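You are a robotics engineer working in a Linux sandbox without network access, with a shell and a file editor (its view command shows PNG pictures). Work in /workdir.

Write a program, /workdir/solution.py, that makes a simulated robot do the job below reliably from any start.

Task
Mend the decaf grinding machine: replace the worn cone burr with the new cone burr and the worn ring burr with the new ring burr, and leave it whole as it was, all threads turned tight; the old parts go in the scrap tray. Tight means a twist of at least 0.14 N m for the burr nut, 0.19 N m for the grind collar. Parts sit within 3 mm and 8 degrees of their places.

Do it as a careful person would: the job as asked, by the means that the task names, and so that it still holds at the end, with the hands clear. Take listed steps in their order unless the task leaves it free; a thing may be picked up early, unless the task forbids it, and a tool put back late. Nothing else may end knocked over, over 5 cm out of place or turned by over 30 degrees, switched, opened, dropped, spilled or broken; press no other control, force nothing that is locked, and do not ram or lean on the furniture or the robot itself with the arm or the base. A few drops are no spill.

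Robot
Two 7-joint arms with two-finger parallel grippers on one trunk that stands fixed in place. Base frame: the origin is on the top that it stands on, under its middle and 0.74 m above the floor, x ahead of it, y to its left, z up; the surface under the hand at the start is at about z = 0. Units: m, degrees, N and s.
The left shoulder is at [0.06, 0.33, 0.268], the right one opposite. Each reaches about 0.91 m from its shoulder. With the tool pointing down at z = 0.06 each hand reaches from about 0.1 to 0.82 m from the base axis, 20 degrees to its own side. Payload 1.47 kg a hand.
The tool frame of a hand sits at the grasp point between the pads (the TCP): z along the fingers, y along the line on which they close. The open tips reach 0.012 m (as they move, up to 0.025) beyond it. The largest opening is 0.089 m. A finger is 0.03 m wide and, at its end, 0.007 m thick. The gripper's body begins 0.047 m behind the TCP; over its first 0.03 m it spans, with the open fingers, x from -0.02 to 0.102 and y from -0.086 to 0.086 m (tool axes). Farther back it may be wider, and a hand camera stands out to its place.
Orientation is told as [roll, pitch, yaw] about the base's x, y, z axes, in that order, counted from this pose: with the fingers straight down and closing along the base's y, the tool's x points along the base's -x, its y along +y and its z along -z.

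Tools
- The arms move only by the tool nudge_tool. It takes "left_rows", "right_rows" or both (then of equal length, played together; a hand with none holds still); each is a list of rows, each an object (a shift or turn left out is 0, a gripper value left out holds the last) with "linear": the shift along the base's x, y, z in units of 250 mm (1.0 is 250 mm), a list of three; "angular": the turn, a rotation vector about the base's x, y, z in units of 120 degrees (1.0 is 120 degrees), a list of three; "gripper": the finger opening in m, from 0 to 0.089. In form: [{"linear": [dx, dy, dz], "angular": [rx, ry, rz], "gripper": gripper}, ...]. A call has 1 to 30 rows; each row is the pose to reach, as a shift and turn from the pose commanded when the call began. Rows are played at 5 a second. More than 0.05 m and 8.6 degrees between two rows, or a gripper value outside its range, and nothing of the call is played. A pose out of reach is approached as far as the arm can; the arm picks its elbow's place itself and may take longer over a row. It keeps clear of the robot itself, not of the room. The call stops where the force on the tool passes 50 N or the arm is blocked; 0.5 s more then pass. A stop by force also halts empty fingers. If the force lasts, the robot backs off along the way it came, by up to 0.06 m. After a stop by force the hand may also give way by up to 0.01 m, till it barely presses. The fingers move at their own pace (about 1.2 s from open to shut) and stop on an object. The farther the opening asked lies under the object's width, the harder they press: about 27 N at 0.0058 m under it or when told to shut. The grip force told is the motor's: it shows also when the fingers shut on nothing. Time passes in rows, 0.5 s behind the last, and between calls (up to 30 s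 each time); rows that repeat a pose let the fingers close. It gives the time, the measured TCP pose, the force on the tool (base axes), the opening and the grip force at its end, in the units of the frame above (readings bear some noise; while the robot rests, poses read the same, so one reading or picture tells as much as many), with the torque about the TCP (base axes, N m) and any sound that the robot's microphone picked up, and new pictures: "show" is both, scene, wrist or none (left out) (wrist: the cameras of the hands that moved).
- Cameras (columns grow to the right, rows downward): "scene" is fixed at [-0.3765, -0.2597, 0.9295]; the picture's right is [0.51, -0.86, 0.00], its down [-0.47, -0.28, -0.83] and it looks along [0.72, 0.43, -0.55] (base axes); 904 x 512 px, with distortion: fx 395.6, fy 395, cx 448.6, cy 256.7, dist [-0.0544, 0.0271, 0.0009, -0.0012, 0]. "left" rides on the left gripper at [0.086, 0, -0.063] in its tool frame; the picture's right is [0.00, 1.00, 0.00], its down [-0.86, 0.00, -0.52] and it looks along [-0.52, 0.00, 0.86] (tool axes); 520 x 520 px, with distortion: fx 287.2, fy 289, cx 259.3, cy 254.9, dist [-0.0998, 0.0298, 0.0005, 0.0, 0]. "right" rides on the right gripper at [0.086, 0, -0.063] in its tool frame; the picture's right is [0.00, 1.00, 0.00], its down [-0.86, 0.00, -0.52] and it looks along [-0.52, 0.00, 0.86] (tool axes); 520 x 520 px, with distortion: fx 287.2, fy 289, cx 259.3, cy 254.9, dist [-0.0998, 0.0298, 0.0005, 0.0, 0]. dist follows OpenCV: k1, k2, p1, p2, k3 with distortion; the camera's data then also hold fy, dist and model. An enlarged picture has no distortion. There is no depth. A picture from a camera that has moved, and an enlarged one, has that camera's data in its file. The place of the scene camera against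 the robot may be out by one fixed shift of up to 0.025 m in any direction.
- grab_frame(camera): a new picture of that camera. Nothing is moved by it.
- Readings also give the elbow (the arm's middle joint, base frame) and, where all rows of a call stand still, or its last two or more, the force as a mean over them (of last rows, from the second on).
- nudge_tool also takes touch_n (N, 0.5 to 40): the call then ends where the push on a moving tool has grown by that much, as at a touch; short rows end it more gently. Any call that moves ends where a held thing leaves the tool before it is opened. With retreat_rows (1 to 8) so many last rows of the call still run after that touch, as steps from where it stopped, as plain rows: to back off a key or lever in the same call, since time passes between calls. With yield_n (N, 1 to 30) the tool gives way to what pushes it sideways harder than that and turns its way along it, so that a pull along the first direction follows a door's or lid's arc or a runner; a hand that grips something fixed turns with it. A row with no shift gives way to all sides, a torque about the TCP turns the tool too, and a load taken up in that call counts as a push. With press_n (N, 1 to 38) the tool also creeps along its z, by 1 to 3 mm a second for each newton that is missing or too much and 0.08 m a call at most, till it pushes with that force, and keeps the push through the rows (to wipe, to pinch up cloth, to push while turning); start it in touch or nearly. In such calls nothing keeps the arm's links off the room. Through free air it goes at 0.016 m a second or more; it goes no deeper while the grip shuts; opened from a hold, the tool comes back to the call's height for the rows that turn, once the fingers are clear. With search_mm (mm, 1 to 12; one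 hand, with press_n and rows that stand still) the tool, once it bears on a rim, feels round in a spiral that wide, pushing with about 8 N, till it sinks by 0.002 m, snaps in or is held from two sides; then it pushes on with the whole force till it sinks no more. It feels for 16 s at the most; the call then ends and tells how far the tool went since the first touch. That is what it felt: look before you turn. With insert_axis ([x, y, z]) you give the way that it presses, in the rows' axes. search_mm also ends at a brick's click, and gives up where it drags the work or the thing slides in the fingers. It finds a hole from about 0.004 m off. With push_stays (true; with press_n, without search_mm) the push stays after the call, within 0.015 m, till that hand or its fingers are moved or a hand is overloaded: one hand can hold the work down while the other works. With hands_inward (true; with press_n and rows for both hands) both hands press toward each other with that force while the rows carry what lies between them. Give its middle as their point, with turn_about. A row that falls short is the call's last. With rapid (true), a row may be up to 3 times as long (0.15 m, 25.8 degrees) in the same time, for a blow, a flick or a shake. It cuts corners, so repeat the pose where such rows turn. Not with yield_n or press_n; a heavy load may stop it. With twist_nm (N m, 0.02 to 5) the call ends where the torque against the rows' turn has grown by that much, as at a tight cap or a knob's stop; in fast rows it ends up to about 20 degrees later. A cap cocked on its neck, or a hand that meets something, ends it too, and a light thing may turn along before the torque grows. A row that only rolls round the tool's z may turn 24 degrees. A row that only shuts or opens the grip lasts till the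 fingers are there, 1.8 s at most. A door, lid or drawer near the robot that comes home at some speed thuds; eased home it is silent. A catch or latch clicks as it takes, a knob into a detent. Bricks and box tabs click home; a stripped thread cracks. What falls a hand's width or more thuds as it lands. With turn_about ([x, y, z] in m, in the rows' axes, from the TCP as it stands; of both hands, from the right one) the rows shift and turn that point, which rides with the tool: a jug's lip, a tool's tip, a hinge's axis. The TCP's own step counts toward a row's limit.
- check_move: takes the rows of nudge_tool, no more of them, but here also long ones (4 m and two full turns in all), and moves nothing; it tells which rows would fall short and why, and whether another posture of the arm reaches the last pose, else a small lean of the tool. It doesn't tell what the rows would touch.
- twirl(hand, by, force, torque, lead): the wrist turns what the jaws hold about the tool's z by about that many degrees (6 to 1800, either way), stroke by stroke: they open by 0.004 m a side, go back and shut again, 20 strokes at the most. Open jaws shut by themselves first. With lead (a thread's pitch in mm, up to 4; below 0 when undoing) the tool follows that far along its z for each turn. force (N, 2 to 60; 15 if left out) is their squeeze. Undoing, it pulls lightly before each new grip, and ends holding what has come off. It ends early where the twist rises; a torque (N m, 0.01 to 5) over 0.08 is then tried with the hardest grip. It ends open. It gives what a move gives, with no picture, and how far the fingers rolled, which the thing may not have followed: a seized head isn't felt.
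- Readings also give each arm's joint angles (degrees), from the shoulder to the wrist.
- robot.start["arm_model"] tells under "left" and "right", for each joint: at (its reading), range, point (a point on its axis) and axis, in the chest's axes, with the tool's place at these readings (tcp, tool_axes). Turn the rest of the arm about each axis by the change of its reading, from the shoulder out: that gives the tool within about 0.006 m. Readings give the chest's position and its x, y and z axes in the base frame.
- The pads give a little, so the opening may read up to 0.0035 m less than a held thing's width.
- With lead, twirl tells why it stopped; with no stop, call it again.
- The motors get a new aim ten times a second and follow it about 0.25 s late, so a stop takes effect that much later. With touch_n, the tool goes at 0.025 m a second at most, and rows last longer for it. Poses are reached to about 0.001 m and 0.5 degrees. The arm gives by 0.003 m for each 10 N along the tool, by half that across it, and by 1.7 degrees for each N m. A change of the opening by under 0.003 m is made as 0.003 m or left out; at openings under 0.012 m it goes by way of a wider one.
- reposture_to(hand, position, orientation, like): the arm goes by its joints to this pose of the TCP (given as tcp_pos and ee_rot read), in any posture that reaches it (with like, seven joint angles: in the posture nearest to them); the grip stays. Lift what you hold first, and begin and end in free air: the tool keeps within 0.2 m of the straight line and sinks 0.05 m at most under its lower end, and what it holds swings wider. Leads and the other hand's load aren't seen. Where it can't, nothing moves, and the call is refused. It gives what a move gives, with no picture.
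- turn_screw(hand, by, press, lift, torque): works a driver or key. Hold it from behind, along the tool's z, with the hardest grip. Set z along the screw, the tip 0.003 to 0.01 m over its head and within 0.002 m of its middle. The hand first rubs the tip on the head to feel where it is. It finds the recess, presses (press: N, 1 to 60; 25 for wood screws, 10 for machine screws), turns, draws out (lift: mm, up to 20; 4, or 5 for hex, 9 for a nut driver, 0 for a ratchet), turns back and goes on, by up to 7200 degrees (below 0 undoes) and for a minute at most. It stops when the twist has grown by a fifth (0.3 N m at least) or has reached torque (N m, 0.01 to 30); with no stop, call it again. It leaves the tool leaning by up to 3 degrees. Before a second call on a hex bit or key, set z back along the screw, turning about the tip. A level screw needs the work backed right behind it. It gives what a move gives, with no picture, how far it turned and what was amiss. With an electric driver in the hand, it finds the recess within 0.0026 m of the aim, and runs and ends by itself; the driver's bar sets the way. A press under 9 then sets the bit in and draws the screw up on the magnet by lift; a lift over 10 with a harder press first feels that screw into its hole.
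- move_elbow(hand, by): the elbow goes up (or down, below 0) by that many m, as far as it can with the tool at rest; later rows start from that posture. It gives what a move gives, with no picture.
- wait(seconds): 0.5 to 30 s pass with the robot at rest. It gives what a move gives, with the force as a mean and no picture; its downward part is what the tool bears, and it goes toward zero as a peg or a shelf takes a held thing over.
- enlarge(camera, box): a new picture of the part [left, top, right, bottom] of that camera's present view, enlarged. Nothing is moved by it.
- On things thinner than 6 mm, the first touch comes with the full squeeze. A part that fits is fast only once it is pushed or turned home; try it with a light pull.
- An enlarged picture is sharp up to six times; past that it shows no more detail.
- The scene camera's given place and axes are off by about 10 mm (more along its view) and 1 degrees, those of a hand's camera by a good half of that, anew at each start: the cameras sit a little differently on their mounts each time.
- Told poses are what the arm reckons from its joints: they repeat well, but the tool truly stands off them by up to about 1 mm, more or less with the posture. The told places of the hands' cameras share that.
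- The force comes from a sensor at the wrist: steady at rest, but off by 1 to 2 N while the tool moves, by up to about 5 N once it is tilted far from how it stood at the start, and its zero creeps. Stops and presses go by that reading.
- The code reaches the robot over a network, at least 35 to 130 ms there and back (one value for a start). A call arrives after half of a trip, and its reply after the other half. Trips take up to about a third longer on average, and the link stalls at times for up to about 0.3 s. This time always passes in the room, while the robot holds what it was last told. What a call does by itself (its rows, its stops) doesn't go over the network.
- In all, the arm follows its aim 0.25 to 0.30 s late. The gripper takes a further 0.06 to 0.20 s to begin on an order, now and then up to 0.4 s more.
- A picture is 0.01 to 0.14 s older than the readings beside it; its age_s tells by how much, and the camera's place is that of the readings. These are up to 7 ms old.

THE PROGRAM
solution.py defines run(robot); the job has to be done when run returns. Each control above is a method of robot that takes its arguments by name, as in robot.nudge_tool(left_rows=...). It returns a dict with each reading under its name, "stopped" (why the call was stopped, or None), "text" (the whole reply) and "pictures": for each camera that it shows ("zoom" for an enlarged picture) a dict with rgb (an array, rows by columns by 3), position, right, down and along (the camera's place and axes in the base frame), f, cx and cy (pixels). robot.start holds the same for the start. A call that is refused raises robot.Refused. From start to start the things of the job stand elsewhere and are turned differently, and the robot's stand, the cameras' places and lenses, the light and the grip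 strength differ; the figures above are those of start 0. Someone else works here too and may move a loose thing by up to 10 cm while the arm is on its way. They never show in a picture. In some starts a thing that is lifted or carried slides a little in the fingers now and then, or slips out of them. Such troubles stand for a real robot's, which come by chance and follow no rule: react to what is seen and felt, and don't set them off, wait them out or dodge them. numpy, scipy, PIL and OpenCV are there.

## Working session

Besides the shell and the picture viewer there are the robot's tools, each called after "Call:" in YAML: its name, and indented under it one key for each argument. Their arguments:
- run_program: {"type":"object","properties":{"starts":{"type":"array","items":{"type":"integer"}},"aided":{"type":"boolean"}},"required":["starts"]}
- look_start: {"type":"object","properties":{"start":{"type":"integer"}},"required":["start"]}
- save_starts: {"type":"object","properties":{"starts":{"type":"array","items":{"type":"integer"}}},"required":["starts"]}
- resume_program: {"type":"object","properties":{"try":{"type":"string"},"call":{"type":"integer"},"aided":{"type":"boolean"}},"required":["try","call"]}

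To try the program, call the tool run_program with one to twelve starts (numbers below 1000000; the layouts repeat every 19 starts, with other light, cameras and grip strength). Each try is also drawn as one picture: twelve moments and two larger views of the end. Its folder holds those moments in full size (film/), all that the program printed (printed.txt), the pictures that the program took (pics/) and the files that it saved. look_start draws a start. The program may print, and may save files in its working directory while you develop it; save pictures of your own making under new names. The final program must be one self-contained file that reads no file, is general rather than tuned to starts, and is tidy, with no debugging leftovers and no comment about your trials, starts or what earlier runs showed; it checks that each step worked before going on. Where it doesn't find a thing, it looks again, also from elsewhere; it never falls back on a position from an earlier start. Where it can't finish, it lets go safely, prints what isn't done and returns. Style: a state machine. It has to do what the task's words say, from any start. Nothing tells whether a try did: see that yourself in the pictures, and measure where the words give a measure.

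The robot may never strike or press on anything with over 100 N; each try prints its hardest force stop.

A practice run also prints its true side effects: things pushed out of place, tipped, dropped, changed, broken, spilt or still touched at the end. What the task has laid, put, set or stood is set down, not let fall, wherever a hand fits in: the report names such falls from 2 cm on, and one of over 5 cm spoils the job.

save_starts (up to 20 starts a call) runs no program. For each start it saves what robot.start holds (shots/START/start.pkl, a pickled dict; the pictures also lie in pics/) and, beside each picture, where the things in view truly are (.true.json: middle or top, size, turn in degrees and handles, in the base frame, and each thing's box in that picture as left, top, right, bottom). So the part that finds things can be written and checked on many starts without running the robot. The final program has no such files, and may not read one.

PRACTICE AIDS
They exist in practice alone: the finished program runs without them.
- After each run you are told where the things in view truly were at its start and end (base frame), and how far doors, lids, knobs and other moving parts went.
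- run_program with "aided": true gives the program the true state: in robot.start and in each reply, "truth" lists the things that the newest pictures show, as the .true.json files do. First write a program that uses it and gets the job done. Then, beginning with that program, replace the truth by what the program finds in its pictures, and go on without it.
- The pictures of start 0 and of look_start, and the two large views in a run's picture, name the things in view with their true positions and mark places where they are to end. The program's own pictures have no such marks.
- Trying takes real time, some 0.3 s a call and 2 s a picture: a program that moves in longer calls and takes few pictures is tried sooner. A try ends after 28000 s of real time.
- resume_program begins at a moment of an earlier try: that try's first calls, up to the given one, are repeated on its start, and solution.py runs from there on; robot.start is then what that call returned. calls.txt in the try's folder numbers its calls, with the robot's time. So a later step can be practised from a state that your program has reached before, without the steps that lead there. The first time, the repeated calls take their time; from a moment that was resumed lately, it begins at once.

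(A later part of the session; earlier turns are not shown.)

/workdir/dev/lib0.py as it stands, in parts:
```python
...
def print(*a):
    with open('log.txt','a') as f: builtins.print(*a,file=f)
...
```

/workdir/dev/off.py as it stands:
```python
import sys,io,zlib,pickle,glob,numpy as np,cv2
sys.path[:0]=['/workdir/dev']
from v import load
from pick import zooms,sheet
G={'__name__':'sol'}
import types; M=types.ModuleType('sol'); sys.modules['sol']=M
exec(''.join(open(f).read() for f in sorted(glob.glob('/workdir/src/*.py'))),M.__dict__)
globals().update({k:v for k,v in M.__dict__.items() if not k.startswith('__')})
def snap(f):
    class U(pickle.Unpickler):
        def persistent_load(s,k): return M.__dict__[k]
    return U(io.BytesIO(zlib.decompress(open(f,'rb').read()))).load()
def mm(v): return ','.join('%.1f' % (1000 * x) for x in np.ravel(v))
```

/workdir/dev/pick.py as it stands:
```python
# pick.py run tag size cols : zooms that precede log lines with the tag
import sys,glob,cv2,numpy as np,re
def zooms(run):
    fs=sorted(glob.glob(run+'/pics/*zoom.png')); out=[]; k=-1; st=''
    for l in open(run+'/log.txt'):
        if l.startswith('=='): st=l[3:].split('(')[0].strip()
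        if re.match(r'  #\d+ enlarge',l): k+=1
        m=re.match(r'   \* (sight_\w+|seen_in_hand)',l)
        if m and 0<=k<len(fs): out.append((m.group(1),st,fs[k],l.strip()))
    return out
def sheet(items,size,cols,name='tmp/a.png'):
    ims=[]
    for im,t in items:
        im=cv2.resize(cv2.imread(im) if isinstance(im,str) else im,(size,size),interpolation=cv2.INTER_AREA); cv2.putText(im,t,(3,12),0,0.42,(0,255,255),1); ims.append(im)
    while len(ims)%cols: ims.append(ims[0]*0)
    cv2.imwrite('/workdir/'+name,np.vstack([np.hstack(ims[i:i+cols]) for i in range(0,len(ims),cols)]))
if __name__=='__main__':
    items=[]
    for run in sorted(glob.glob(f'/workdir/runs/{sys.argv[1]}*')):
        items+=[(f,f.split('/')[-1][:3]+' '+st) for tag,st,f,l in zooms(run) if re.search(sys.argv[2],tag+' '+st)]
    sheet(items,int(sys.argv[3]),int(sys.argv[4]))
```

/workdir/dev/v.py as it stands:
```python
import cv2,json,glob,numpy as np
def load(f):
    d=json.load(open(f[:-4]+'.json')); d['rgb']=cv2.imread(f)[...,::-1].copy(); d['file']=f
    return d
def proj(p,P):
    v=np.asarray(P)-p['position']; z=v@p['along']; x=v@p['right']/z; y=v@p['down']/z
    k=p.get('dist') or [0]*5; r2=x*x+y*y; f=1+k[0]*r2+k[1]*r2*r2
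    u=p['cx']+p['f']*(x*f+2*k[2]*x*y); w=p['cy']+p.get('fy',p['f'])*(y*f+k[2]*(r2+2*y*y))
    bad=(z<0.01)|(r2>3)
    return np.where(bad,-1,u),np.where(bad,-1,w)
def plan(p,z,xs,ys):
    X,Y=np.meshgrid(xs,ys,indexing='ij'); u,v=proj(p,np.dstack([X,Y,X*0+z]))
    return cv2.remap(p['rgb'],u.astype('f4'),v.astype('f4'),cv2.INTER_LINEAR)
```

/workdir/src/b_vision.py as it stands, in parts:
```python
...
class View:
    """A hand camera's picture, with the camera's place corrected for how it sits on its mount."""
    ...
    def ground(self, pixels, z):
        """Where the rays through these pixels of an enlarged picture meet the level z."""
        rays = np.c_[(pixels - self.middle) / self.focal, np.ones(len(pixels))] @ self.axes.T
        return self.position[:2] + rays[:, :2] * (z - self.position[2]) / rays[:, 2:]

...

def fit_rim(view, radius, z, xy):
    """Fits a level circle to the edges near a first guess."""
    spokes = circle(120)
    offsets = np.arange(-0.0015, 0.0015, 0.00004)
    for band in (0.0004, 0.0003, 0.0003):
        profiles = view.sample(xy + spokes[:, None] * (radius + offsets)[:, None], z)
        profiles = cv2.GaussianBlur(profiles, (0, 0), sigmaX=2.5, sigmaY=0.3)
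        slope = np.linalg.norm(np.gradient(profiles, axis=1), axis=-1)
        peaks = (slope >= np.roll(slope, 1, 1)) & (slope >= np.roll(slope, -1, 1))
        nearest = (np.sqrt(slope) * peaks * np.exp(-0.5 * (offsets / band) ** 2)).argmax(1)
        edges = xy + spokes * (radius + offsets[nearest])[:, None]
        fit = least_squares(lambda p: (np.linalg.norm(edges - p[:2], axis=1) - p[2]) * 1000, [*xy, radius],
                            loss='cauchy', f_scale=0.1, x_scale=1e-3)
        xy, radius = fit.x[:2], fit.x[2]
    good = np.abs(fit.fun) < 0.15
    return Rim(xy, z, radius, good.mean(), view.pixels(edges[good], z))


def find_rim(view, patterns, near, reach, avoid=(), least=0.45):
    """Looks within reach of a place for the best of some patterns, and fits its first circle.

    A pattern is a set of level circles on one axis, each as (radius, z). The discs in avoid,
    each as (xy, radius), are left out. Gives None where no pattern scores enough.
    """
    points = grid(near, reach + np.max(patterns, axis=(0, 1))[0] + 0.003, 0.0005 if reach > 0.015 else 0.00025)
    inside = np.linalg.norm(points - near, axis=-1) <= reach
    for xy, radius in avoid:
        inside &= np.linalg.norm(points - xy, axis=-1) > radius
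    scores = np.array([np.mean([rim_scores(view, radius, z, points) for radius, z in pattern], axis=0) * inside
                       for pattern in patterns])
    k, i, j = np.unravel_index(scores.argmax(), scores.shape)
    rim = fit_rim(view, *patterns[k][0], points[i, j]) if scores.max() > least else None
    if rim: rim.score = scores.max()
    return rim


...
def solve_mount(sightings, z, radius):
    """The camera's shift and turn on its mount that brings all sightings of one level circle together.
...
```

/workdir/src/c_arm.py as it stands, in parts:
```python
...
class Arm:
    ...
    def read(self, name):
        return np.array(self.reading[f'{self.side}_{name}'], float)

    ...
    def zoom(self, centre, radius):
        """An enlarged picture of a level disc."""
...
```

Call:
run_program:
  starts: [3,12,13]
  aided: true

```text
start 3: the program ran to its end; ended at 370 s after 248 calls; force stops 0; side effects: burr nut is still touched; picture: runs/024_start3/film.png
truly, at the start (base frame, m): decaf grinder middle [0.212, 0.159, 0.087], turned -96.0 degrees; new cone burr middle [0.301, 0.408, 0.018], turned -90.0 degrees; new ring burr middle [0.301, 0.34, 0.017], turned -90.0 degrees; dose hopper middle [0.234, 0.157, 0.197], turned -96.0 degrees; hopper lid middle [0.234, 0.157, 0.233], turned -96.0 degrees; catch cup middle [0.168, 0.163, 0.042], turned -96.0 degrees; grind collar middle [0.234, 0.157, 0.161], turned -96.0 degrees; burr scrap tray top [0.304, -0.335, 0.006], turned -95.0 degrees; burr change leaflet middle [0.564, -0.177, 0.293], turned -95.0 degrees; orange t-shirt middle [0.313, 0.604, 0.036], its own corners (two of the hem, then the upper outer ends) [[0.258, 0.522, 0.006], [0.249, 0.688, 0.013], [0.286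, 0.655, 0.015], [0.309, 0.573, 0.005]], the middle of its top edge [0.322, 0.664, 0.009], 19% lying open; laundry basket middle [0.306, 0.598, 0.023], turned -90.0 degrees; spares tray middle [0.301, 0.37, 0.008], turned -90.0 degrees
truly, at the end (base frame, m): decaf grinder middle [0.212, 0.159, 0.087], turned -96.0 degrees; new cone burr middle [0.301, 0.408, 0.018], turned -90.0 degrees; new ring burr middle [0.301, 0.34, 0.017], turned -90.0 degrees; dose hopper middle [0.257, -0.087, 0.03], turned 70.0 degrees; hopper lid middle [0.257, -0.088, 0.066], turned 70.0 degrees; catch cup middle [0.168, 0.163, 0.042], turned -96.0 degrees; burr nut middle [0.234, 0.157, 0.178], turned 9.0 degrees; grind collar middle [0.16, -0.144, 0.018], turned -86.0 degrees; worn cone burr middle [0.234, 0.157, 0.152], turned -96.0 degrees; worn ring burr middle [0.302, -0.361, 0.017], turned -145.0 degrees; burr scrap tray top [0.304, -0.335, 0.006], turned -95.0 degrees; spares tray middle [0.301, 0.37, 0.008], turned -90.0 degrees; orange t-shirt middle [0.313, 0.604, 0.036], its own corners (two of the hem, then the upper outer ends) [[0.258, 0.522, 0.006], [0.249, 0.688, 0.013], [0.286, 0.655, 0.015], [0.309, 0.573, 0.005]], the middle of its top edge [0.322, 0.664, 0.009], 19% lying open; laundry basket middle [0.306, 0.598, 0.023], turned -90.0 degrees
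Not done: could not free the burr nut

start 12: the program ran to its end; ended at 92 s after 71 calls; force stops 0; side effects: none; picture: runs/024_start12/film.png
truly, at the start (base frame, m): decaf grinder middle [0.283, 0.23, 0.087], turned -87.0 degrees; new cone burr middle [0.301, 0.458, 0.018], turned -90.0 degrees; new ring burr middle [0.301, 0.39, 0.017], turned -90.0 degrees; dose hopper middle [0.305, 0.231, 0.197], turned -87.0 degrees; hopper lid middle [0.305, 0.23, 0.233], turned -87.0 degrees; catch cup middle [0.239, 0.228, 0.042], turned -87.0 degrees; grind collar middle [0.305, 0.231, 0.161], turned -87.0 degrees; burr scrap tray top [0.304, -0.224, 0.006], turned -96.0 degrees; burr change leaflet middle [0.572, 0.007, 0.293], turned -94.0 degrees; probe thermometer middle [0.749, -0.357, 0.169], turned -100.0 degrees
truly, at the end (base frame, m): decaf grinder middle [0.283, 0.23, 0.087], turned -87.0 degrees; new cone burr middle [0.301, 0.458, 0.018], turned -90.0 degrees; new ring burr middle [0.301, 0.39, 0.017], turned -90.0 degrees; dose hopper middle [0.305, 0.231, 0.197], turned -87.0 degrees; hopper lid middle [0.305, 0.23, 0.233], turned -87.0 degrees; catch cup middle [0.239, 0.228, 0.042], turned -87.0 degrees; grind collar middle [0.305, 0.231, 0.161], turned -87.0 degrees; burr scrap tray top [0.304, -0.224, 0.006], turned -96.0 degrees; red napkin middle [0.264, -0.483, 0.018], its own corners [[0.197, -0.4, 0.005], [0.176, -0.56, 0.005], [0.356, -0.544, 0.005], [0.324, -0.399, 0.005]], 33% lying open; orange t-shirt middle [0.313, 0.654, 0.036], its own corners (two of the hem, then the upper outer ends) [[0.258, 0.572, 0.006], [0.25, 0.738, 0.013], [0.287, 0.705, 0.015], [0.309, 0.623, 0.005]], the middle of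 its top edge [0.322, 0.714, 0.009], 19% lying open; linen basket middle [0.266, -0.485, 0.018], turned -90.0 degrees; spares tray middle [0.301, 0.42, 0.008], turned -90.0 degrees; laundry basket middle [0.306, 0.648, 0.023], turned -90.0 degrees
Not done: could not find the grinder

start 13: the program ran to its end; ended at 182 s after 126 calls; force stops 0; side effects: burr collar is still touched; picture: runs/024_start13/film.png
truly, at the start (base frame, m): decaf grinder middle [0.149, -0.046, 0.087], turned -95.0 degrees; new cone burr middle [0.301, 0.408, 0.018], turned -90.0 degrees; new ring burr middle [0.301, 0.34, 0.017], turned -90.0 degrees; dose hopper middle [0.171, -0.048, 0.197], turned -95.0 degrees; hopper lid middle [0.171, -0.048, 0.233], turned -95.0 degrees; catch cup middle [0.105, -0.042, 0.042], turned -95.0 degrees; grind collar middle [0.171, -0.048, 0.161], turned -95.0 degrees; burr scrap tray top [0.301, -0.31, 0.006], turned -90.0 degrees; burr change leaflet middle [0.553, -0.123, 0.293], turned -89.0 degrees
truly, at the end (base frame, m): decaf grinder middle [0.149, -0.046, 0.087], turned -95.0 degrees; new cone burr middle [0.301, 0.408, 0.018], turned -90.0 degrees; new ring burr middle [0.301, 0.34, 0.017], turned -90.0 degrees; dose hopper middle [0.265, 0.128, 0.03], turned -7.0 degrees; hopper lid middle [0.265, 0.128, 0.066], turned -6.0 degrees; catch cup middle [0.105, -0.042, 0.042], turned -95.0 degrees; burr nut middle [0.171, -0.048, 0.172], turned -95.0 degrees; grind collar middle [0.105, 0.12, 0.213], turned -170.0 degrees; worn cone burr middle [0.171, -0.048, 0.152], turned -95.0 degrees; worn ring burr middle [0.171, -0.048, 0.151], turned -95.0 degrees; burr scrap tray top [0.301, -0.31, 0.006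], turned -90.0 degrees; spares tray middle [0.301, 0.37, 0.008], turned -90.0 degrees; orange t-shirt middle [0.313, 0.604, 0.036], its own corners (two of the hem, then the upper outer ends) [[0.258, 0.522, 0.006], [0.249, 0.688, 0.013], [0.286, 0.655, 0.015], [0.309, 0.573, 0.005]], the middle of its top edge [0.322, 0.664, 0.009], 19% lying open; laundry basket middle [0.306, 0.598, 0.023], turned -90.0 degrees
Not done: the right hand was stopped on its way: out of reach
```

```bash
cd /workdir; grep -v enlarge runs/024_start12/log.txt | cut -c1-170 | sed -n '1,32p'; echo; sed -n '/== grasp hopper/,$p' runs/024_start13/log.txt | grep -v enlarge | cut -c1-190 | head -24;  tail -14 runs/024_start13/log.txt | cut -c1-250
```

```text
== survey  (after call 0, 0s)
  #1 5s mv l  p=259.6,510.5,421.0 r=-0.1,0.2,172.4 F=0.2,0.0,-0.2 Tz=0.0 g=88.7 
  #2 6s mv l  p=260.0,520.9,420.1 r=0.0,0.2,-179.8 F=-0.1,-0.1,0.0 Tz=0.0 g=88.7 
  #3 grab_frame l
  #4 11s mv r  p=267.3,-511.6,421.4 r=-0.1,0.1,-172.2 F=-0.2,0.2,0.0 Tz=0.0 g=88.7 
  #5 12s mv r  p=259.8,-519.2,419.8 r=-0.1,0.1,-179.9 F=0.1,0.2,0.2 Tz=0.01 g=88.7 
  #6 grab_frame r
  #7 14s mv l  p=279.7,169.6,480.1 r=-0.2,0.2,-180.0 F=0.0,0.3,0.1 Tz=0.0 g=88.7 
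  #8 grab_frame l
  #9 19s mv l  p=337.9,278.1,460.4 r=0.0,0.1,46.9 F=-0.1,0.1,0.2 Tz=0.0 g=88.7 
   * find_rim 314.1,235.9 z=231 r=29.75 q=0.53 s=0.69
  #11 21s mv l  p=356.7,287.3,319.7 r=-0.1,-0.1,49.8 F=0.0,0.1,-0.1 Tz=0.0 g=88.7 
   * find_rim 315.1,236.5 z=231 r=29.28 q=1.00 s=0.92
  #13 23s mv l  p=266.8,286.6,319.8 r=0.1,0.2,120.7 F=-0.2,0.2,0.1 Tz=-0.01 g=88.7 
   * find_rim 297.1,242.7 z=231 r=30.14 q=1.00 s=0.95
  #15 25s mv l  p=272.1,311.5,460.6 r=-0.3,-0.1,137.6 F=0.0,0.1,0.0 Tz=0.0 g=88.7 
   * find_rim 304.1,230.8 z=231 r=30.31 q=0.62 s=0.93
  #17 28s mv l  p=224.1,201.3,460.0 r=-0.3,0.1,177.5 F=-0.1,0.3,0.1 Tz=0.0 g=88.7 
   * find_rim 303.3,228.9 z=231 r=30.29 q=0.92 s=0.94
  #19 29s mv l  p=221.2,228.5,319.6 r=-0.2,0.1,-162.3 F=-0.2,0.1,0.1 Tz=0.0 g=88.7 
   * find_rim 305.2,228.5 z=231 r=30.47 q=0.54 s=0.95
  #21 32s mv l  p=297.9,151.4,319.8 r=-0.1,0.2,-92.6 F=0.0,0.1,0.1 Tz=0.0 g=88.7 
   * find_rim 305.3,229.2 z=231 r=30.20 q=0.59 s=0.95
  #23 34s mv l  p=297.9,151.6,460.1 r=-0.1,0.2,-92.7 F=0.0,0.1,-0.1 Tz=-0.01 g=88.7 
   * find_rim 304.4,228.4 z=231 r=30.43 q=0.58 s=0.97
   * calibrate False left t=3.0,-5.4,-14.3 w=[ 0.37  0.05 -0.12] axis=304.5,229.0 [true 305.0,230.0,233.0 tilt 0] miss=0.9,0.2,0.1,0.3,0.2,0.2,0.4,0.3
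  #25 37s mv l  p=259.5,520.5,420.2 r=0.4,0.0,179.9 F=0.0,0.7,-0.1 Tz=-0.01 g=88.7 
== survey  (after call 25, 37s)
  #26 38s mv l  p=259.6,520.2,420.1 r=-0.1,0.0,180.0 F=0.2,-0.1,-0.1 Tz=-0.01 g=88.7 
  #27 grab_frame l
  #28 39s mv r  p=259.7,-519.1,419.9 r=-0.1,0.0,-179.8 F=0.2,0.2,0.0 Tz=0.01 g=88.7 
  #29 grab_frame r

== grasp hopper (after call 48, 66s)
  #49 69s mv r  p=98.4,-44.8,309.5 r=0.2,0.1,178.7 F=-0.3,0.0,0.1 Tz=0.0 g=88.8 
   * find_rim 170.8,-47.8 z=231 r=29.94 q=1.00 s=0.81
   * sight_machine None axis=170.8,-47.8 
  #51 71s mv r  p=169.6,-47.1,310.8 r=0.1,0.1,178.8 F=-0.2,0.0,0.0 Tz=0.0 g=84.0 
  #52 72s mv r  p=170.3,-47.2,270.3 r=0.1,0.0,178.8 F=0.1,0.1,0.2 Tz=0.0 g=84.0 
  #53 76s mv r {'touch_n': 4} p=170.1,-46.9,205.9 r=0.1,0.0,178.8 F=-0.2,0.0,0.2 Tz=0.0 g=84.0 
  #54 78s mv r  p=170.0,-48.0,206.0 r=0.1,0.1,178.8 F=-0.1,0.4,0.3 Tz=0.0 g=60.0 
   * find_rim 167.6,-48.4 z=231 r=30.13 q=0.57 s=0.57
   * seen_in_hand hopper 37.6 true x,y=1.0,-0.0 hold=39.0 tilt=0 believed off=0.8 hold=39.0
== loosen hopper (after call 55, 78s)
  #56 80s mv r  p=170.0,-48.0,206.0 r=0.1,0.1,178.8 F=-0.1,-0.1,0.4 Tz=0.0 g=60.0 
  #57 82s mv r  p=170.1,-48.0,207.9 r=0.1,0.1,178.8 F=-0.1,-0.1,-0.6 Tz=0.0 g=60.0 
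  #58 82s mv r  p=170.0,-48.3,206.0 r=0.1,0.1,178.8 F=0.0,-0.1,0.8 Tz=0.0 g=60.0 
   * is_fast False
  #59 85s mv r {'touch_n': 5} p=169.8,-48.1,220.9 r=0.1,0.0,178.8 F=-0.1,0.1,-0.4 Tz=0.0 g=60.0 
== lift hopper (after call 59, 85s)
  #60 86s mv r  p=169.7,-48.5,249.9 r=0.1,0.1,178.7 F=0.0,0.0,-0.8 Tz=0.0 g=60.0 
   * find_rim 170.3,-48.7 z=275 r=30.17 q=0.65 s=0.57
   * seen_in_hand hopper 38.9 true x,y=1.3,-0.5 hold=38.9 tilt=0 believed off=0.8 hold=39.0
== set_down hopper (after call 61, 86s)
   * choose_parking 264.0,128.0 yaw -90.0
  #62 90s mv r  p=264.9,94.5,249.5 r=-0.2,0.2,-85.9 F=-0.1,-0.1,-0.4 Tz=0.01 g=60.0 
  #63 grab_frame r
  #121 enlarge r
   * find_rim 170.8,-48.5 z=257 r=20.53 q=0.78 s=0.77
   * seen_in_hand grind collar 29.0 true x,y=0.0,-0.9 hold=29.9 tilt=0 believed off=0.0 hold=29.0
== set_down grind collar (after call 121, 175s)
   * choose_parking 104.0,120.0 yaw -90.0
  #122 180s mv r  p=100.1,87.0,249.9 r=-0.1,0.2,-95.7 F=0.5,0.5,-1.6 Tz=0.02 g=61.9 
  #123 grab_frame r
  #124 181s mv r  p=104.1,120.0,249.7 r=-0.2,0.3,-90.3 F=0.4,0.0,-1.4 Tz=0.02 g=61.9 
  #125 182s mv r  p=104.5,119.9,223.5 r=-0.2,0.3,-90.3 F=-0.1,0.1,-1.2 Tz=0.02 g=61.9  right hand out of reach, approached as far as the arm can: row 3 (row 3: the arm would meet the other arm; short by 0.025 m and 0.
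!! Failure the right hand was stopped on its way: out of reach
== give_up grind collar (after call 125, 182s)
  #126 grab_frame r
END 182.3 the right hand was stopped on its way: out of reach
TRUTH {'new cone burr': {'name': 'new cone burr', 'centre': [0.301, 0.408, 0.018], 'size': [0.031, 0.031, 0.024], 'yaw': -90.0, 'tilt': 0, 'foot_top_z': [0.006, 0.03]}, 'new ring burr': {'name': 'new ring burr', 'centre': [0.301, 0.34, 0.017], 'size'
```

```bash
cd /workdir; sed -n '/== grasp burr nut/,$p' runs/024_start3/log.txt | grep -v enlarge | cut -c1-130 | head -48; grep -E "^==|\* (sight|seen|is_fast)" runs/024_start3/log.txt | cut -c1-150 | head -40
```

```text
== grasp burr nut (after call 155, 234s)
  #156 238s mv r  p=162.0,140.5,249.4 r=0.4,-0.1,-165.9 F=0.6,-0.4,0.5 Tz=-0.01 g=61.9 
   * find_rim 235.0,156.7 z=179 r=7.07 q=0.93 s=0.71
   * sight_machine None axis=235.0,156.7 [true 234.0,157.0,172.0 tilt 0]
  #158 241s mv r  p=235.0,157.7,249.9 r=0.2,0.3,110.2 F=0.1,-0.1,0.8 Tz=0.0 g=43.9 
  #159 242s mv r  p=235.3,157.3,212.6 r=0.1,0.1,109.9 F=0.3,-0.2,0.9 Tz=-0.01 g=43.9 
  #160 244s mv r {'touch_n': 4} p=235.3,157.0,190.5 r=0.1,0.1,109.9 F=0.3,-0.3,0.7 Tz=0.01 g=43.9 
  #161 246s mv r  p=234.6,156.9,190.6 r=0.2,0.1,109.9 F=-2.0,-1.9,1.5 Tz=-0.04 g=19.6 
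   * find_rim 233.3,159.9 z=176 r=7.33 q=0.96 s=0.76
   * seen_in_hand burr nut 26.9 true x,y=-0.3,0.5 hold=26.6 tilt=0 believed off=0.3 hold=26.6
== loosen burr nut (after call 162, 246s)
  #163 247s mv r  p=234.6,156.9,190.6 r=0.2,0.1,109.8 F=-2.3,-2.2,1.5 Tz=-0.07 g=19.6 
  #164 248s mv r  p=234.6,157.0,190.6 r=0.2,0.2,109.8 F=-1.5,-3.0,-1.5 Tz=-0.07 g=19.6 
  #165 249s mv r  p=234.6,157.0,190.6 r=0.2,0.2,109.8 F=-2.6,-2.6,1.6 Tz=-0.1 g=19.6 
   * is_fast False
  #166 250s mv r {'touch_n': 5} p=234.6,157.0,190.6 r=0.2,0.2,109.7 F=-1.0,-1.0,0.9 Tz=-0.05 g=19.6 stopped in row 4 (right hand):
  #167 251s mv r  p=234.5,156.9,190.6 r=0.1,0.2,110.0 F=-2.2,-2.2,1.3 Tz=-0.11 g=19.6 
  #168 252s mv r  p=234.9,158.1,190.8 r=-0.3,-0.4,110.0 F=0.0,-0.5,1.0 Tz=-0.01 g=31.9 
  #169 253s mv r  p=234.9,158.1,190.7 r=-0.3,-0.4,110.5 F=0.0,-0.5,0.7 Tz=-0.01 g=31.9 
  #170 254s mv r  p=235.2,157.4,190.7 r=-0.3,-0.4,110.5 F=0.1,-0.6,0.8 Tz=-0.01 g=31.9 
  #171 256s mv r  p=234.5,156.8,190.5 r=-0.3,0.2,110.5 F=-2.3,-1.6,0.8 Tz=-0.02 g=19.6 
  #172 257s mv r  p=234.5,156.8,190.5 r=-0.2,0.1,110.4 F=-2.2,-1.4,0.8 Tz=-0.03 g=19.6 
  #173 259s mv r  p=234.9,155.5,191.2 r=-0.3,-0.6,-77.3 F=-1.5,-6.3,0.4 Tz=-0.03 g=19.6 
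  #174 261s mv r  p=235.3,156.3,191.7 r=-0.3,-0.2,30.7 F=0.5,-2.6,0.7 Tz=-0.03 g=19.6 
== loosen burr nut (after call 174, 261s)
  #175 262s mv r  p=235.3,156.3,191.7 r=-0.2,-0.2,30.6 F=0.9,0.7,-2.0 Tz=-0.01 g=19.6 
  #176 264s mv r  p=235.3,156.3,191.7 r=-0.2,-0.1,30.6 F=1.0,1.8,-5.7 Tz=-0.02 g=19.6 
  #177 264s mv r  p=235.3,156.3,191.7 r=-0.2,-0.1,30.6 F=0.4,0.2,-3.4 Tz=-0.01 g=19.6 
   * is_fast True
  #178 267s mv r  p=235.4,156.1,190.4 r=-0.1,-0.1,30.6 F=0.3,-0.4,0.8 Tz=-0.01 g=31.9 
  #179 269s mv r  p=234.9,157.2,191.9 r=-0.1,-0.2,-141.8 F=0.2,-0.5,0.8 Tz=-0.01 g=31.9 
  #180 271s mv r  p=234.6,157.1,192.2 r=-0.3,-0.3,110.4 F=0.5,-0.5,0.6 Tz=-0.01 g=31.9 
  #181 272s mv r  p=234.7,156.7,191.9 r=-0.3,-0.2,110.7 F=0.6,-0.5,0.7 Tz=-0.01 g=31.9 
  #182 274s mv r  p=234.5,156.7,191.9 r=-0.3,-0.2,110.7 F=-0.2,-0.9,0.9 Tz=-0.01 g=20.4 
  #183 275s mv r  p=234.5,156.7,191.9 r=-0.3,-0.2,110.7 F=-0.3,-0.6,0.6 Tz=0.01 g=20.4 
  #184 278s mv r  p=234.7,156.1,192.1 r=-0.1,-0.1,-77.3 F=0.3,-0.5,0.4 Tz=0.01 g=19.6 
  #185 279s mv r  p=234.6,156.0,192.4 r=-0.3,0.0,30.7 F=-2.0,-2.4,-1.0 Tz=-0.04 g=19.6 
  #186 280s mv r  p=234.6,156.0,192.5 r=-0.3,0.1,30.8 F=-2.1,-1.9,-3.4 Tz=-0.01 g=19.6 
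  #187 281s mv r  p=234.6,156.0,192.5 r=-0.2,0.1,30.8 F=-3.0,-3.9,0.2 Tz=0.0 g=19.6 
   * is_fast True
  #188 284s mv r  p=234.6,155.8,191.3 r=-0.2,0.1,30.7 F=0.4,-0.5,0.8 Tz=0.0 g=31.9 
  #189 286s mv r  p=235.6,156.6,192.8 r=-0.2,0.0,-141.7 F=0.4,-0.4,0.6 Tz=-0.01 g=31.9 
  #190 288s mv r  p=235.9,156.7,193.1 r=-0.4,-0.3,110.2 F=0.4,-0.8,0.9 Tz=-0.02 g=31.9 
  #191 289s mv r  p=235.6,156.8,193.7 r=-0.3,-0.2,110.5 F=0.4,-0.6,1.0 Tz=0.0 g=31.9 
  #192 291s mv r  p=234.7,156.7,193.5 r=-0.2,-0.2,110.6 F=-2.0,-2.0,1.2 Tz=0.0 g=20.4 
  #193 292s mv r  p=234.7,156.7,193.5 r=-0.2,-0.2,110.6 F=-2.0,-1.9,1.2 Tz=0.0 g=20.4 
  #194 294s mv r  p=234.7,156.9,193.7 r=-0.2,-0.3,-77.2 F=-0.9,-1.1,1.1 Tz=0.01 g=19.6 
  #195 295s mv r  p=234.2,156.0,193.6 r=-0.3,-0.1,30.8 F=-1.6,-2.5,1.5 Tz=-0.02 g=19.6 
== survey  (after call 0, 0s)
== grasp hopper (after call 47, 66s)
   * sight_machine None axis=234.8,156.4 
   * seen_in_hand hopper 36.8 true x,y=-0.8,-0.3 hold=38.7 tilt=0 believed off=0.1 hold=38.7
== loosen hopper (after call 54, 79s)
   * is_fast False
== lift hopper (after call 58, 85s)
   * seen_in_hand hopper 37.1 true x,y=-0.9,-0.9 hold=38.9 tilt=0 believed off=0.1 hold=38.7
== set_down hopper (after call 60, 87s)
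   * seen_in_hand hopper 37.0 true x,y=0.1,0.7 hold=39.2 tilt=0 believed off=0.1 hold=38.7
   * sight_part True 256.3,-87.5 foot 0.0 [true 257.0,-87.0,30.0 tilt 0]
== grasp grind collar (after call 72, 108s)
   * sight_machine None axis=234.9,156.4 [true 234.0,157.0,161.0 tilt 0]
   * seen_in_hand grind collar 27.8 true x,y=-1.0,0.4 hold=29.0 tilt=0 believed off=-0.2 hold=29.0
== loosen grind collar (after call 80, 123s)
   * is_fast True
   * is_fast True
   * is_fast True
   * is_fast True
   * is_fast False
== lift grind collar (after call 118, 180s)
   * seen_in_hand grind collar 29.8 true x,y=1.1,0.3 hold=29.8 tilt=0 believed off=0.0 hold=29.0
== set_down grind collar (after call 120, 181s)
   * seen_in_hand grind collar 28.5 true x,y=-0.2,0.4 hold=29.4 tilt=0 believed off=0.0 hold=30.9
   * sight_part True 159.3,-143.5 foot 0.0 [true 160.0,-144.0,18.0 tilt 0]
== grasp worn ring burr (after call 131, 200s)
   * sight_machine None axis=234.6,156.5 [true 234.0,157.0,151.0 tilt 0]
   * seen_in_hand worn ring burr 33.8 true x,y=0.9,1.0 hold=34.7 tilt=0 believed off=-0.0 hold=34.7
== loosen worn ring burr (after call 138, 208s)
   * is_fast False
== lift worn ring burr (after call 142, 214s)
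   * seen_in_hand worn ring burr 33.3 true x,y=0.9,0.0 hold=33.8 tilt=0 believed off=-0.0 hold=34.7
== set_down worn ring burr (after call 144, 215s)
   * seen_in_hand worn ring burr 33.7 true x,y=-0.8,0.9 hold=35.1 tilt=0 believed off=-0.0 hold=34.7
   * sight_part True 301.5,-360.2 foot 0.006 [true 302.0,-361.0,17.0 tilt 0]
== grasp burr nut (after call 155, 234s)
   * sight_machine None axis=235.0,156.7 [true 234.0,157.0,172.0 tilt 0]
   * seen_in_hand burr nut 26.9 true x,y=-0.3,0.5 hold=26.6 tilt=0 believed off=0.3 hold=26.6
== loosen burr nut (after call 162, 246s)
   * is_fast False
```

```bash
cd /workdir/dev; cat > t6.py <<'E'
from off import *
import re,os
def groups(run):
    fs=sorted(glob.glob(run+'/pics/*zoom.png'))
    return [fs[:8],fs[8:16]]
def lid(scale,z=0.231): return [(0.0301*scale,z),(0.0291*scale,z+0.0003)]
if __name__=='__main__':
  for run in sorted(glob.glob('/workdir/runs/019*')+glob.glob('/workdir/runs/022*')+glob.glob('/workdir/runs/024*12')):
    for g in groups(run):
        pics=[load(f) for f in g]
        v=View(pics[0],np.zeros(6)); axis=v.ground(np.array([[260,260.]]),0.231)[0]; mount=np.zeros(6); S=[]
        for p in pics:
            rim=find_rim(View(p,mount),[lid(s)[:1] for s in np.arange(0.9,1.12,0.015)],axis,0.022)
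            if rim and rim.quality>0.4: S.append((p,rim)); mount,axis,miss=solve_mount(S,0.231,0.0301)
        print(run[-12:],len(S),mm(mount[:3]),mm(axis),mm(miss))
        for it in range(2):
            S=[(p,find_rim(View(p,mount),[lid(1)[:1]],axis,0.003)) for p in pics]
            q=[r and round(r.quality,2) for p,r in S]; rr=[r and round(r.radius*1e3,1) for p,r in S]
            S=[(p,r) for p,r in S if r and r.quality>0.5]
            mount,axis,miss=solve_mount(S,0.231,0.0301)
        print('            ',len(S),mm(mount[:3]),mm(axis),mm(miss),*q,'|',*rr)
E
python3 t6.py
```

```text
/019_start10 8 0.6,-0.0,-9.2 235.8,-88.8 0.1,0.1,0.1,0.1,0.3,0.1,0.1,0.1
             8 0.7,-0.3,-8.7 235.7,-88.8 0.1,0.1,0.0,0.1,0.1,0.1,0.1,0.1 1.0 1.0 1.0 0.98 0.99 1.0 1.0 1.0 | 30.0 30.0 30.0 30.1 30.1 30.1 30.0 30.0
/019_start10 5 20.6,-0.2,-9.1 251.6,-101.0 0.2,0.1,0.3,0.3,0.2
             5 11.7,0.6,-8.9 243.3,-97.1 0.2,0.2,0.2,0.2,0.2 1.0 0.68 0.74 0.62 0.97 None None None | 30.1 30.3 30.3 30.1 30.3 None None None
/019_start11 8 2.3,4.0,2.8 151.7,125.0 0.1,0.1,0.1,0.1,0.1,0.2,0.2,0.1
             8 2.3,4.0,2.8 151.7,125.0 0.1,0.1,0.1,0.1,0.1,0.2,0.2,0.1 1.0 1.0 1.0 0.97 0.99 1.0 1.0 1.0 | 30.0 30.1 30.0 30.1 30.0 30.0 30.0 30.0
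/019_start11 8 -4.5,5.2,7.4 145.7,128.1 1.0,1.6,0.7,0.3,0.9,2.2,2.4,3.1
             7 -4.8,2.4,2.1 144.1,130.5 0.2,0.3,0.2,1.0,1.0,0.7,0.7 1.0 0.79 0.69 0.53 0.59 1.0 0.95 None | 29.8 29.8 30.0 30.2 30.1 29.7 29.4 None
/019_start12 8 0.9,2.8,-6.4 305.3,228.9 0.1,0.1,0.1,0.1,0.4,0.2,0.2,0.2
             8 -0.5,2.1,-6.3 305.2,228.8 0.2,0.3,0.2,0.1,0.1,0.1,0.2,0.2 0.91 0.84 0.82 0.94 0.93 0.82 0.77 0.88 | 30.1 30.2 30.2 30.1 30.2 30.2 30.2 30.2
/019_start12 8 -4.1,-6.9,-13.3 308.6,234.2 0.7,0.8,0.7,0.6,0.8,1.8,2.8,3.2
             8 -1.3,-7.1,-11.9 309.1,233.9 0.4,0.5,0.4,0.6,0.6,1.7,1.7,2.7 0.87 0.88 0.89 0.78 0.74 0.68 0.88 0.61 | 30.2 30.2 30.2 30.0 30.1 30.2 30.0 30.2
/019_start13 8 0.3,1.9,2.4 170.8,-47.6 0.1,0.1,0.1,0.1,0.2,0.1,0.1,0.0
             8 0.4,1.6,3.0 170.8,-47.6 0.1,0.1,0.1,0.1,0.1,0.1,0.1,0.1 1.0 1.0 1.0 0.94 0.96 1.0 1.0 1.0 | 29.9 29.9 30.0 30.0 30.0 30.0 30.0 30.0
/019_start13 8 0.9,-2.8,-0.5 172.9,-44.5 0.6,0.9,0.4,0.8,0.7,0.9,1.7,1.7
             7 2.0,-3.4,0.5 172.9,-43.4 0.2,0.3,0.2,0.1,0.2,0.5,0.5 1.0 0.71 0.76 0.88 0.93 0.55 0.5 0.52 | 30.0 30.3 30.2 30.3 30.5 30.1 30.2 30.4
/019_start14 8 -1.8,-1.5,-8.5 213.9,21.5 0.3,0.1,0.2,0.4,0.3,0.3,0.2,0.3
             8 -1.9,-1.9,-7.9 213.9,21.5 0.3,0.1,0.2,0.1,0.2,0.3,0.2,0.3 1.0 1.0 1.0 0.87 0.98 1.0 1.0 1.0 | 30.0 30.0 30.0 30.0 30.1 30.0 30.0 30.0
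/019_start14 8 0.8,0.9,-4.7 212.6,17.6 1.2,1.6,0.9,0.7,1.0,2.0,2.2,3.1
             7 -2.3,3.7,-5.4 210.7,16.0 0.2,0.3,0.3,0.1,0.2,0.2,0.3 1.0 0.72 0.66 0.93 0.92 0.98 0.55 None | 30.0 30.1 30.0 30.2 30.3 30.1 30.0 None
s/019_start7 8 -2.7,4.1,-14.3 285.7,88.4 0.2,0.3,0.2,0.5,0.2,0.1,0.1,0.2
             8 -2.8,3.7,-13.8 285.7,88.4 0.2,0.3,0.1,0.3,0.3,0.1,0.1,0.2 1.0 1.0 1.0 0.98 0.99 1.0 1.0 1.0 | 30.0 30.0 30.1 30.1 30.1 30.0 30.1 30.1
s/019_start7 5 -8.0,20.5,-5.3 270.4,71.2 0.2,0.3,0.4,0.2,0.4
             5 0.0,14.8,-10.1 278.6,69.6 0.2,0.1,0.3,0.2,0.2 1.0 0.9 0.7 0.63 0.78 None None None | 30.3 30.3 30.2 30.0 30.1 None None None
/022_start13 8 1.4,-2.0,-8.7 171.5,-47.4 0.2,0.1,0.1,0.1,0.1,0.1,0.1,0.2
             8 1.4,-2.0,-8.7 171.5,-47.4 0.2,0.1,0.1,0.1,0.1,0.1,0.1,0.2 1.0 1.0 0.98 0.98 0.98 0.98 1.0 1.0 | 30.0 30.0 30.0 30.0 30.0 30.0 30.0 30.0
/022_start13 8 0.8,1.2,3.1 170.8,-47.7 0.1,0.1,0.2,0.1,0.1,0.1,0.1,0.1
             8 0.8,1.2,3.1 170.8,-47.7 0.1,0.1,0.2,0.1,0.1,0.1,0.1,0.1 1.0 1.0 0.93 0.94 0.96 0.96 1.0 1.0 | 29.9 29.8 29.9 30.0 30.0 30.0 30.0 30.0
s/022_start3 8 3.1,-6.2,5.6 233.3,157.7 0.2,0.1,0.2,0.2,0.1,0.3,0.2,0.1
             8 2.9,-6.3,6.1 233.3,157.7 0.2,0.1,0.2,0.2,0.1,0.2,0.2,0.1 0.97 0.99 0.95 0.94 0.94 0.99 1.0 1.0 | 29.9 29.9 30.0 29.9 30.0 29.9 29.9 29.9
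s/022_start3 8 1.3,-0.7,-0.5 234.7,157.0 0.2,0.3,0.2,0.2,0.1,0.1,0.2,0.2
             8 1.3,-0.7,-0.5 234.7,157.0 0.2,0.3,0.2,0.2,0.1,0.1,0.2,0.2 1.0 1.0 0.97 0.94 0.98 0.98 1.0 1.0 | 30.0 30.1 30.2 30.0 30.0 30.1 30.1 30.0
s/022_start7 8 1.4,-2.6,11.5 286.4,89.9 0.1,0.2,0.1,0.1,0.1,0.2,0.4,0.2
             8 1.5,-2.9,11.6 286.4,89.9 0.2,0.1,0.1,0.1,0.1,0.2,0.2,0.1 1.0 0.94 0.98 0.99 0.92 0.99 0.98 1.0 | 30.0 30.0 30.0 30.0 30.0 30.0 30.0 30.0
s/022_start7 8 -3.4,2.9,-13.2 285.5,88.4 0.0,0.2,0.1,0.1,0.1,0.2,0.1,0.2
             8 -3.4,2.9,-13.2 285.5,88.4 0.0,0.2,0.1,0.1,0.1,0.2,0.1,0.2 0.95 1.0 1.0 0.98 0.99 0.97 1.0 1.0 | 30.0 30.0 30.0 30.0 30.0 30.0 29.9 30.0
/024_start12 8 3.0,-6.3,-16.0 303.9,228.7 3.2,0.8,0.6,0.7,0.7,0.9,0.9,1.1
             8 2.8,-5.3,-12.9 304.7,229.0 0.1,0.1,0.1,0.1,0.2,0.2,0.3,0.2 0.87 1.0 1.0 0.92 0.92 0.55 0.6 0.9 | 30.3 30.3 30.3 30.1 30.2 30.3 30.1 30.1
/024_start12 8 3.7,-6.1,-14.8 303.8,228.9 3.2,1.2,0.5,0.6,0.6,0.8,0.9,1.1
             8 2.6,-5.8,-12.2 304.8,228.9 0.2,0.3,0.1,0.1,0.1,0.1,0.5,0.2 0.88 1.0 1.0 0.97 0.91 0.92 0.62 0.91 | 30.3 30.2 30.3 30.1 30.2 30.3 30.1 30.1
```

```bash
cd /workdir; python3 - <<'E'
s=open('src/b_vision.py').read()
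s=s.replace("def fit_rim(view, radius, z, xy):","def fit_rim(view, radius, z, xy, band):").replace('"""Fits a level circle to the edges near a first guess."""','"""Fits a level circle to the edges that lie within about `band` of a first guess."""')
s=s.replace("offsets = np.arange(-0.0015, 0.0015, 0.00004)\n    for band in (0.0004, 0.0003, 0.0003):","offsets = np.arange(-0.002, 0.002, 0.00004)\n    for width in (band, 0.75 * band, 0.0003):").replace("(offsets / band) ** 2","(offsets / width) ** 2")
s=s.replace("avoid=(), least=0.45):","avoid=(), least=0.45, band=0.0004):").replace("points[i, j]) if scores","points[i, j], band) if scores")
open('src/b_vision.py','w').write(s)
E
cd dev; sed -i 's/axis,0.022)/axis,0.022,band=0.0015)/; s/axis,0.003))/axis,0.003,band=0.0015))/; s/for g in groups(run):/for g in groups(run)[:1 if "019" in run else 2]:/' t6.py; python3 t6.py
cat > /workdir/solution.py <<'E'
import numpy as np
def run(robot):
    def go(a0,a1,n,dz=0,dx=0):
        r=robot.nudge_tool(right_rows=[{'angular':[0,0,(a1-a0)*k/n/120],'linear':[dx*k/n/0.25,0,dz*k/n/0.25]} for k in range(1,n+1)])
        print(r['time_s'],r['right_ee_rot'],r['right_joint angles'][6],r['stopped'])
    go(0,-280,13); go(0,280,13,0.002)
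    for dx in (0.0005,0.002,0.01):
        try: go(0,-280,13,0.002,dx); go(0,280,13,0.002,-dx)
        except robot.Refused as e: print(dx,str(e)[:200])
    print(robot.check_move(right_rows=[{'linear':[-1,1,0]},{'linear':[-1,1,-1.7]}])['text'][:500])
    print({k:v for k,v in robot.check_move(right_rows=[{'linear':[0,0,-1]}]).items()})
E
```

```text
/019_start10 8 0.6,0.0,-9.3 235.8,-88.8 0.1,0.1,0.1,0.1,0.3,0.1,0.1,0.1
             8 0.7,-0.3,-8.7 235.7,-88.8 0.1,0.1,0.0,0.1,0.1,0.1,0.1,0.1 1.0 1.0 1.0 0.97 0.99 1.0 1.0 1.0 | 30.0 30.0 30.0 30.1 30.1 30.1 30.0 30.0
/019_start11 8 2.3,4.0,2.8 151.7,125.0 0.1,0.1,0.1,0.1,0.1,0.2,0.2,0.1
             8 2.3,4.0,2.8 151.7,125.0 0.1,0.1,0.1,0.1,0.1,0.2,0.2,0.1 1.0 1.0 1.0 0.95 0.99 1.0 1.0 1.0 | 30.0 30.1 30.0 30.1 30.0 30.0 30.0 30.0
/019_start12 8 0.0,3.3,-7.0 305.4,228.9 0.2,0.2,0.1,0.3,0.3,0.2,0.1,0.3
             8 -0.5,2.0,-6.3 305.2,228.8 0.2,0.3,0.2,0.2,0.1,0.2,0.2,0.2 0.84 0.82 0.8 0.94 0.91 0.77 0.77 0.8 | 30.2 30.2 30.2 30.1 30.2 30.3 30.2 30.2
/019_start13 8 0.3,1.9,2.4 170.8,-47.6 0.1,0.1,0.1,0.1,0.3,0.1,0.1,0.0
             8 0.4,1.6,3.1 170.8,-47.6 0.1,0.1,0.1,0.1,0.1,0.1,0.1,0.1 1.0 1.0 1.0 0.92 0.96 1.0 1.0 1.0 | 29.9 29.9 30.0 30.0 30.0 30.0 30.0 30.0
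/019_start14 8 -1.8,-1.5,-8.4 213.9,21.5 0.3,0.1,0.2,0.4,0.3,0.3,0.2,0.3
             8 -1.9,-1.9,-7.9 213.9,21.5 0.3,0.1,0.2,0.1,0.2,0.3,0.2,0.3 1.0 1.0 1.0 0.88 0.97 1.0 1.0 1.0 | 30.0 30.0 30.0 30.0 30.1 30.0 30.0 30.0
s/019_start7 8 -2.7,4.1,-14.3 285.7,88.4 0.2,0.3,0.2,0.5,0.2,0.1,0.1,0.2
             8 -2.8,3.7,-13.8 285.7,88.4 0.2,0.3,0.1,0.3,0.2,0.1,0.1,0.2 1.0 1.0 1.0 0.95 0.99 1.0 1.0 1.0 | 30.0 30.0 30.1 30.1 30.1 30.0 30.1 30.1
/022_start13 8 1.4,-2.0,-8.7 171.5,-47.4 0.2,0.1,0.1,0.1,0.1,0.1,0.1,0.2
             8 1.4,-2.0,-8.7 171.5,-47.4 0.2,0.1,0.1,0.1,0.1,0.1,0.1,0.2 1.0 1.0 0.98 0.98 0.98 0.99 1.0 1.0 | 30.0 30.0 30.0 30.0 30.0 30.0 30.0 30.0
/022_start13 8 0.8,1.2,3.1 170.8,-47.7 0.1,0.1,0.2,0.1,0.1,0.1,0.1,0.1
             8 0.8,1.2,3.1 170.8,-47.7 0.1,0.1,0.2,0.1,0.1,0.1,0.1,0.1 1.0 1.0 0.92 0.91 0.96 0.97 1.0 1.0 | 29.9 29.8 29.9 30.0 30.0 30.0 30.0 30.0
s/022_start3 8 3.1,-6.1,5.6 233.3,157.7 0.2,0.1,0.2,0.2,0.1,0.3,0.2,0.1
             8 2.9,-6.3,6.1 233.3,157.7 0.2,0.1,0.2,0.2,0.1,0.2,0.2,0.1 0.96 0.98 0.94 0.94 0.9 0.99 1.0 1.0 | 29.9 29.9 30.0 29.9 30.0 29.9 29.9 29.9
s/022_start3 8 1.3,-0.7,-0.5 234.7,157.0 0.2,0.3,0.2,0.2,0.1,0.1,0.2,0.2
             8 1.3,-0.7,-0.5 234.7,157.0 0.2,0.3,0.2,0.2,0.1,0.1,0.2,0.2 1.0 1.0 0.97 0.92 0.98 0.98 1.0 1.0 | 30.0 30.1 30.1 30.0 30.0 30.1 30.1 30.0
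s/022_start7 8 1.7,-2.6,11.2 286.4,90.0 0.2,0.1,0.1,0.1,0.1,0.3,0.1,0.1
             8 1.5,-2.8,11.6 286.4,89.9 0.2,0.1,0.1,0.1,0.1,0.2,0.2,0.2 1.0 0.94 0.97 0.98 0.94 0.98 0.97 1.0 | 30.0 30.0 30.0 30.0 30.0 30.0 30.0 30.0
s/022_start7 8 -3.4,2.8,-13.2 285.5,88.4 0.0,0.2,0.1,0.1,0.1,0.2,0.1,0.2
             8 -3.4,2.9,-13.2 285.5,88.4 0.0,0.2,0.1,0.1,0.1,0.2,0.1,0.2 0.94 1.0 0.99 0.97 0.99 0.97 1.0 1.0 | 30.0 30.0 30.0 30.0 30.0 30.0 29.9 30.0
/024_start12 8 3.0,-5.5,-14.6 303.8,228.5 3.3,1.8,0.9,0.7,0.6,0.7,1.1,1.0
             8 2.8,-5.7,-13.2 304.8,228.9 0.1,0.1,0.1,0.1,0.1,0.3,0.3,0.3 0.84 1.0 1.0 0.92 0.89 0.53 0.85 0.56 | 30.2 30.1 30.2 30.1 30.2 30.2 30.1 30.3
/024_start12 8 3.4,-7.3,-14.0 304.0,228.8 3.3,0.7,0.4,0.7,0.7,1.0,0.7,1.0
             8 3.0,-5.9,-13.0 304.8,229.0 0.2,0.1,0.1,0.2,0.1,0.4,0.1,0.2 0.88 1.0 1.0 0.94 0.91 0.57 0.86 0.56 | 30.2 30.0 30.0 30.0 30.1 30.0 30.0 30.2
```

Call:
run_program:
  starts: [0]
  aided: true

```text
start 0: the program ran to its end; ended at 26 s after 10 calls; force stops 0; side effects: none; picture: runs/025_start0/film.png
truly, at the start (base frame, m): decaf grinder middle [0.281, 0.038, 0.087], turned -42.0 degrees; new cone burr middle [0.301, 0.38, 0.018], turned -87.0 degrees; new ring burr middle [0.304, 0.312, 0.017], turned -87.0 degrees; dose hopper middle [0.295, 0.055, 0.197], turned -42.0 degrees; hopper lid middle [0.295, 0.055, 0.233], turned -42.0 degrees; catch cup middle [0.251, 0.005, 0.042], turned -42.0 degrees; grind collar middle [0.295, 0.055, 0.161], turned -42.0 degrees; burr scrap tray top [0.302, -0.285, 0.006], turned -79.0 degrees; burr change leaflet middle [0.595, -0.054, 0.293], turned -92.0 degrees
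truly, at the end (base frame, m): decaf grinder middle [0.281, 0.038, 0.087], turned -42.0 degrees; new cone burr middle [0.301, 0.38, 0.018], turned -87.0 degrees; new ring burr middle [0.304, 0.312, 0.017], turned -87.0 degrees; dose hopper middle [0.295, 0.055, 0.197], turned -42.0 degrees; hopper lid middle [0.295, 0.055, 0.233], turned -42.0 degrees; catch cup middle [0.251, 0.005, 0.042], turned -42.0 degrees; grind collar middle [0.295, 0.055, 0.161], turned -42.0 degrees; burr scrap tray top [0.302, -0.285, 0.006], turned -79.0 degrees; burr change leaflet middle [0.595, -0.054, 0.293], turned -92.0 degrees
3.2 [0.1, 0.2, 79.7] 131.3 None
6.5 [0.0, 0.1, 0.2] -142.1 None
9.8 [0.0, 0.2, 79.8] 131.2 None
13.0 [-0.1, 0.2, 0.3] -142.5 None
16.3 [0.1, 0.1, 79.7] 131.4 None
19.5 [0.1, 0.1, 0.2] -142.6 None
22.8 [0.0, 0.1, 79.8] 131.3 None
26.0 [0.1, 0.2, 0.1] -142.6 None
every row is in reach
{'stopped': None, 'text': 'every row is in reach', 'every row is in reach': '', 'truth': [{'name': 'decaf grinder', 'centre': [0.281, 0.038, 0.087], 'size': [0.112, 0.164, 0.174], 'yaw': -42.0, 'tilt': 0, 'foot_top_z': [0.0, 0.174]}, {'name': 'new cone burr', 'centre': [0.301, 0.38, 0.018], 'size': [0.031, 0.031, 0.024], 'yaw': -87.0, 'tilt': 0, 'foot_top_z': [0.006, 0.03]}, {'name': 'new ring burr', 'centre': [0.304, 0.312, 0.017], 'size': [0.048, 0.048, 0.022], 'yaw': -87.0, 'tilt': 0, 'foot_top_z': [0.006, 0.028]}, {'name': 'dose hopper', 'centre': [0.295, 0.055, 0.197], 'size': [0.06, 0.06, 0.06], 'yaw': -42.0, 'tilt': 0, 'foot_top_z': [0.167, 0.227]}, {'name': 'hopper lid', 'centre': [0.295, 0.055, 0.233], 'size': [0.06, 0.06, 0.026], 'yaw': -42.0, 'tilt': 0, 'foot_top_z': [0.22, 0.246]}, {'name': 'catch cup', 'centre': [0.251, 0.005, 0.042], 'size': [0.055, 0.054, 0.056], 'yaw':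 -42.0, 'tilt': 0, 'foot_top_z': [0.014, 0.07]}, {'name': 'grind collar', 'centre': [0.295, 0.055, 0.161], 'size': [0.063, 0.063, 0.036], 'yaw': -42.0, 'tilt': 0, 'foot_top_z': [0.143, 0.179]}, {'name': 'burr scrap tray', 'top': [0.302, -0.285, 0.006], 'size': [0.144, 0.104], 'yaw': -79.0}, {'name': 'burr change leaflet', 'centre': [0.595, -0.054, 0.293], 'size': [0.42, 0.193, 0.265], 'yaw': -92.0, 'tilt': 0, 'foot_top_z': [0.16, 0.425]}], 'pictures': {}}
```

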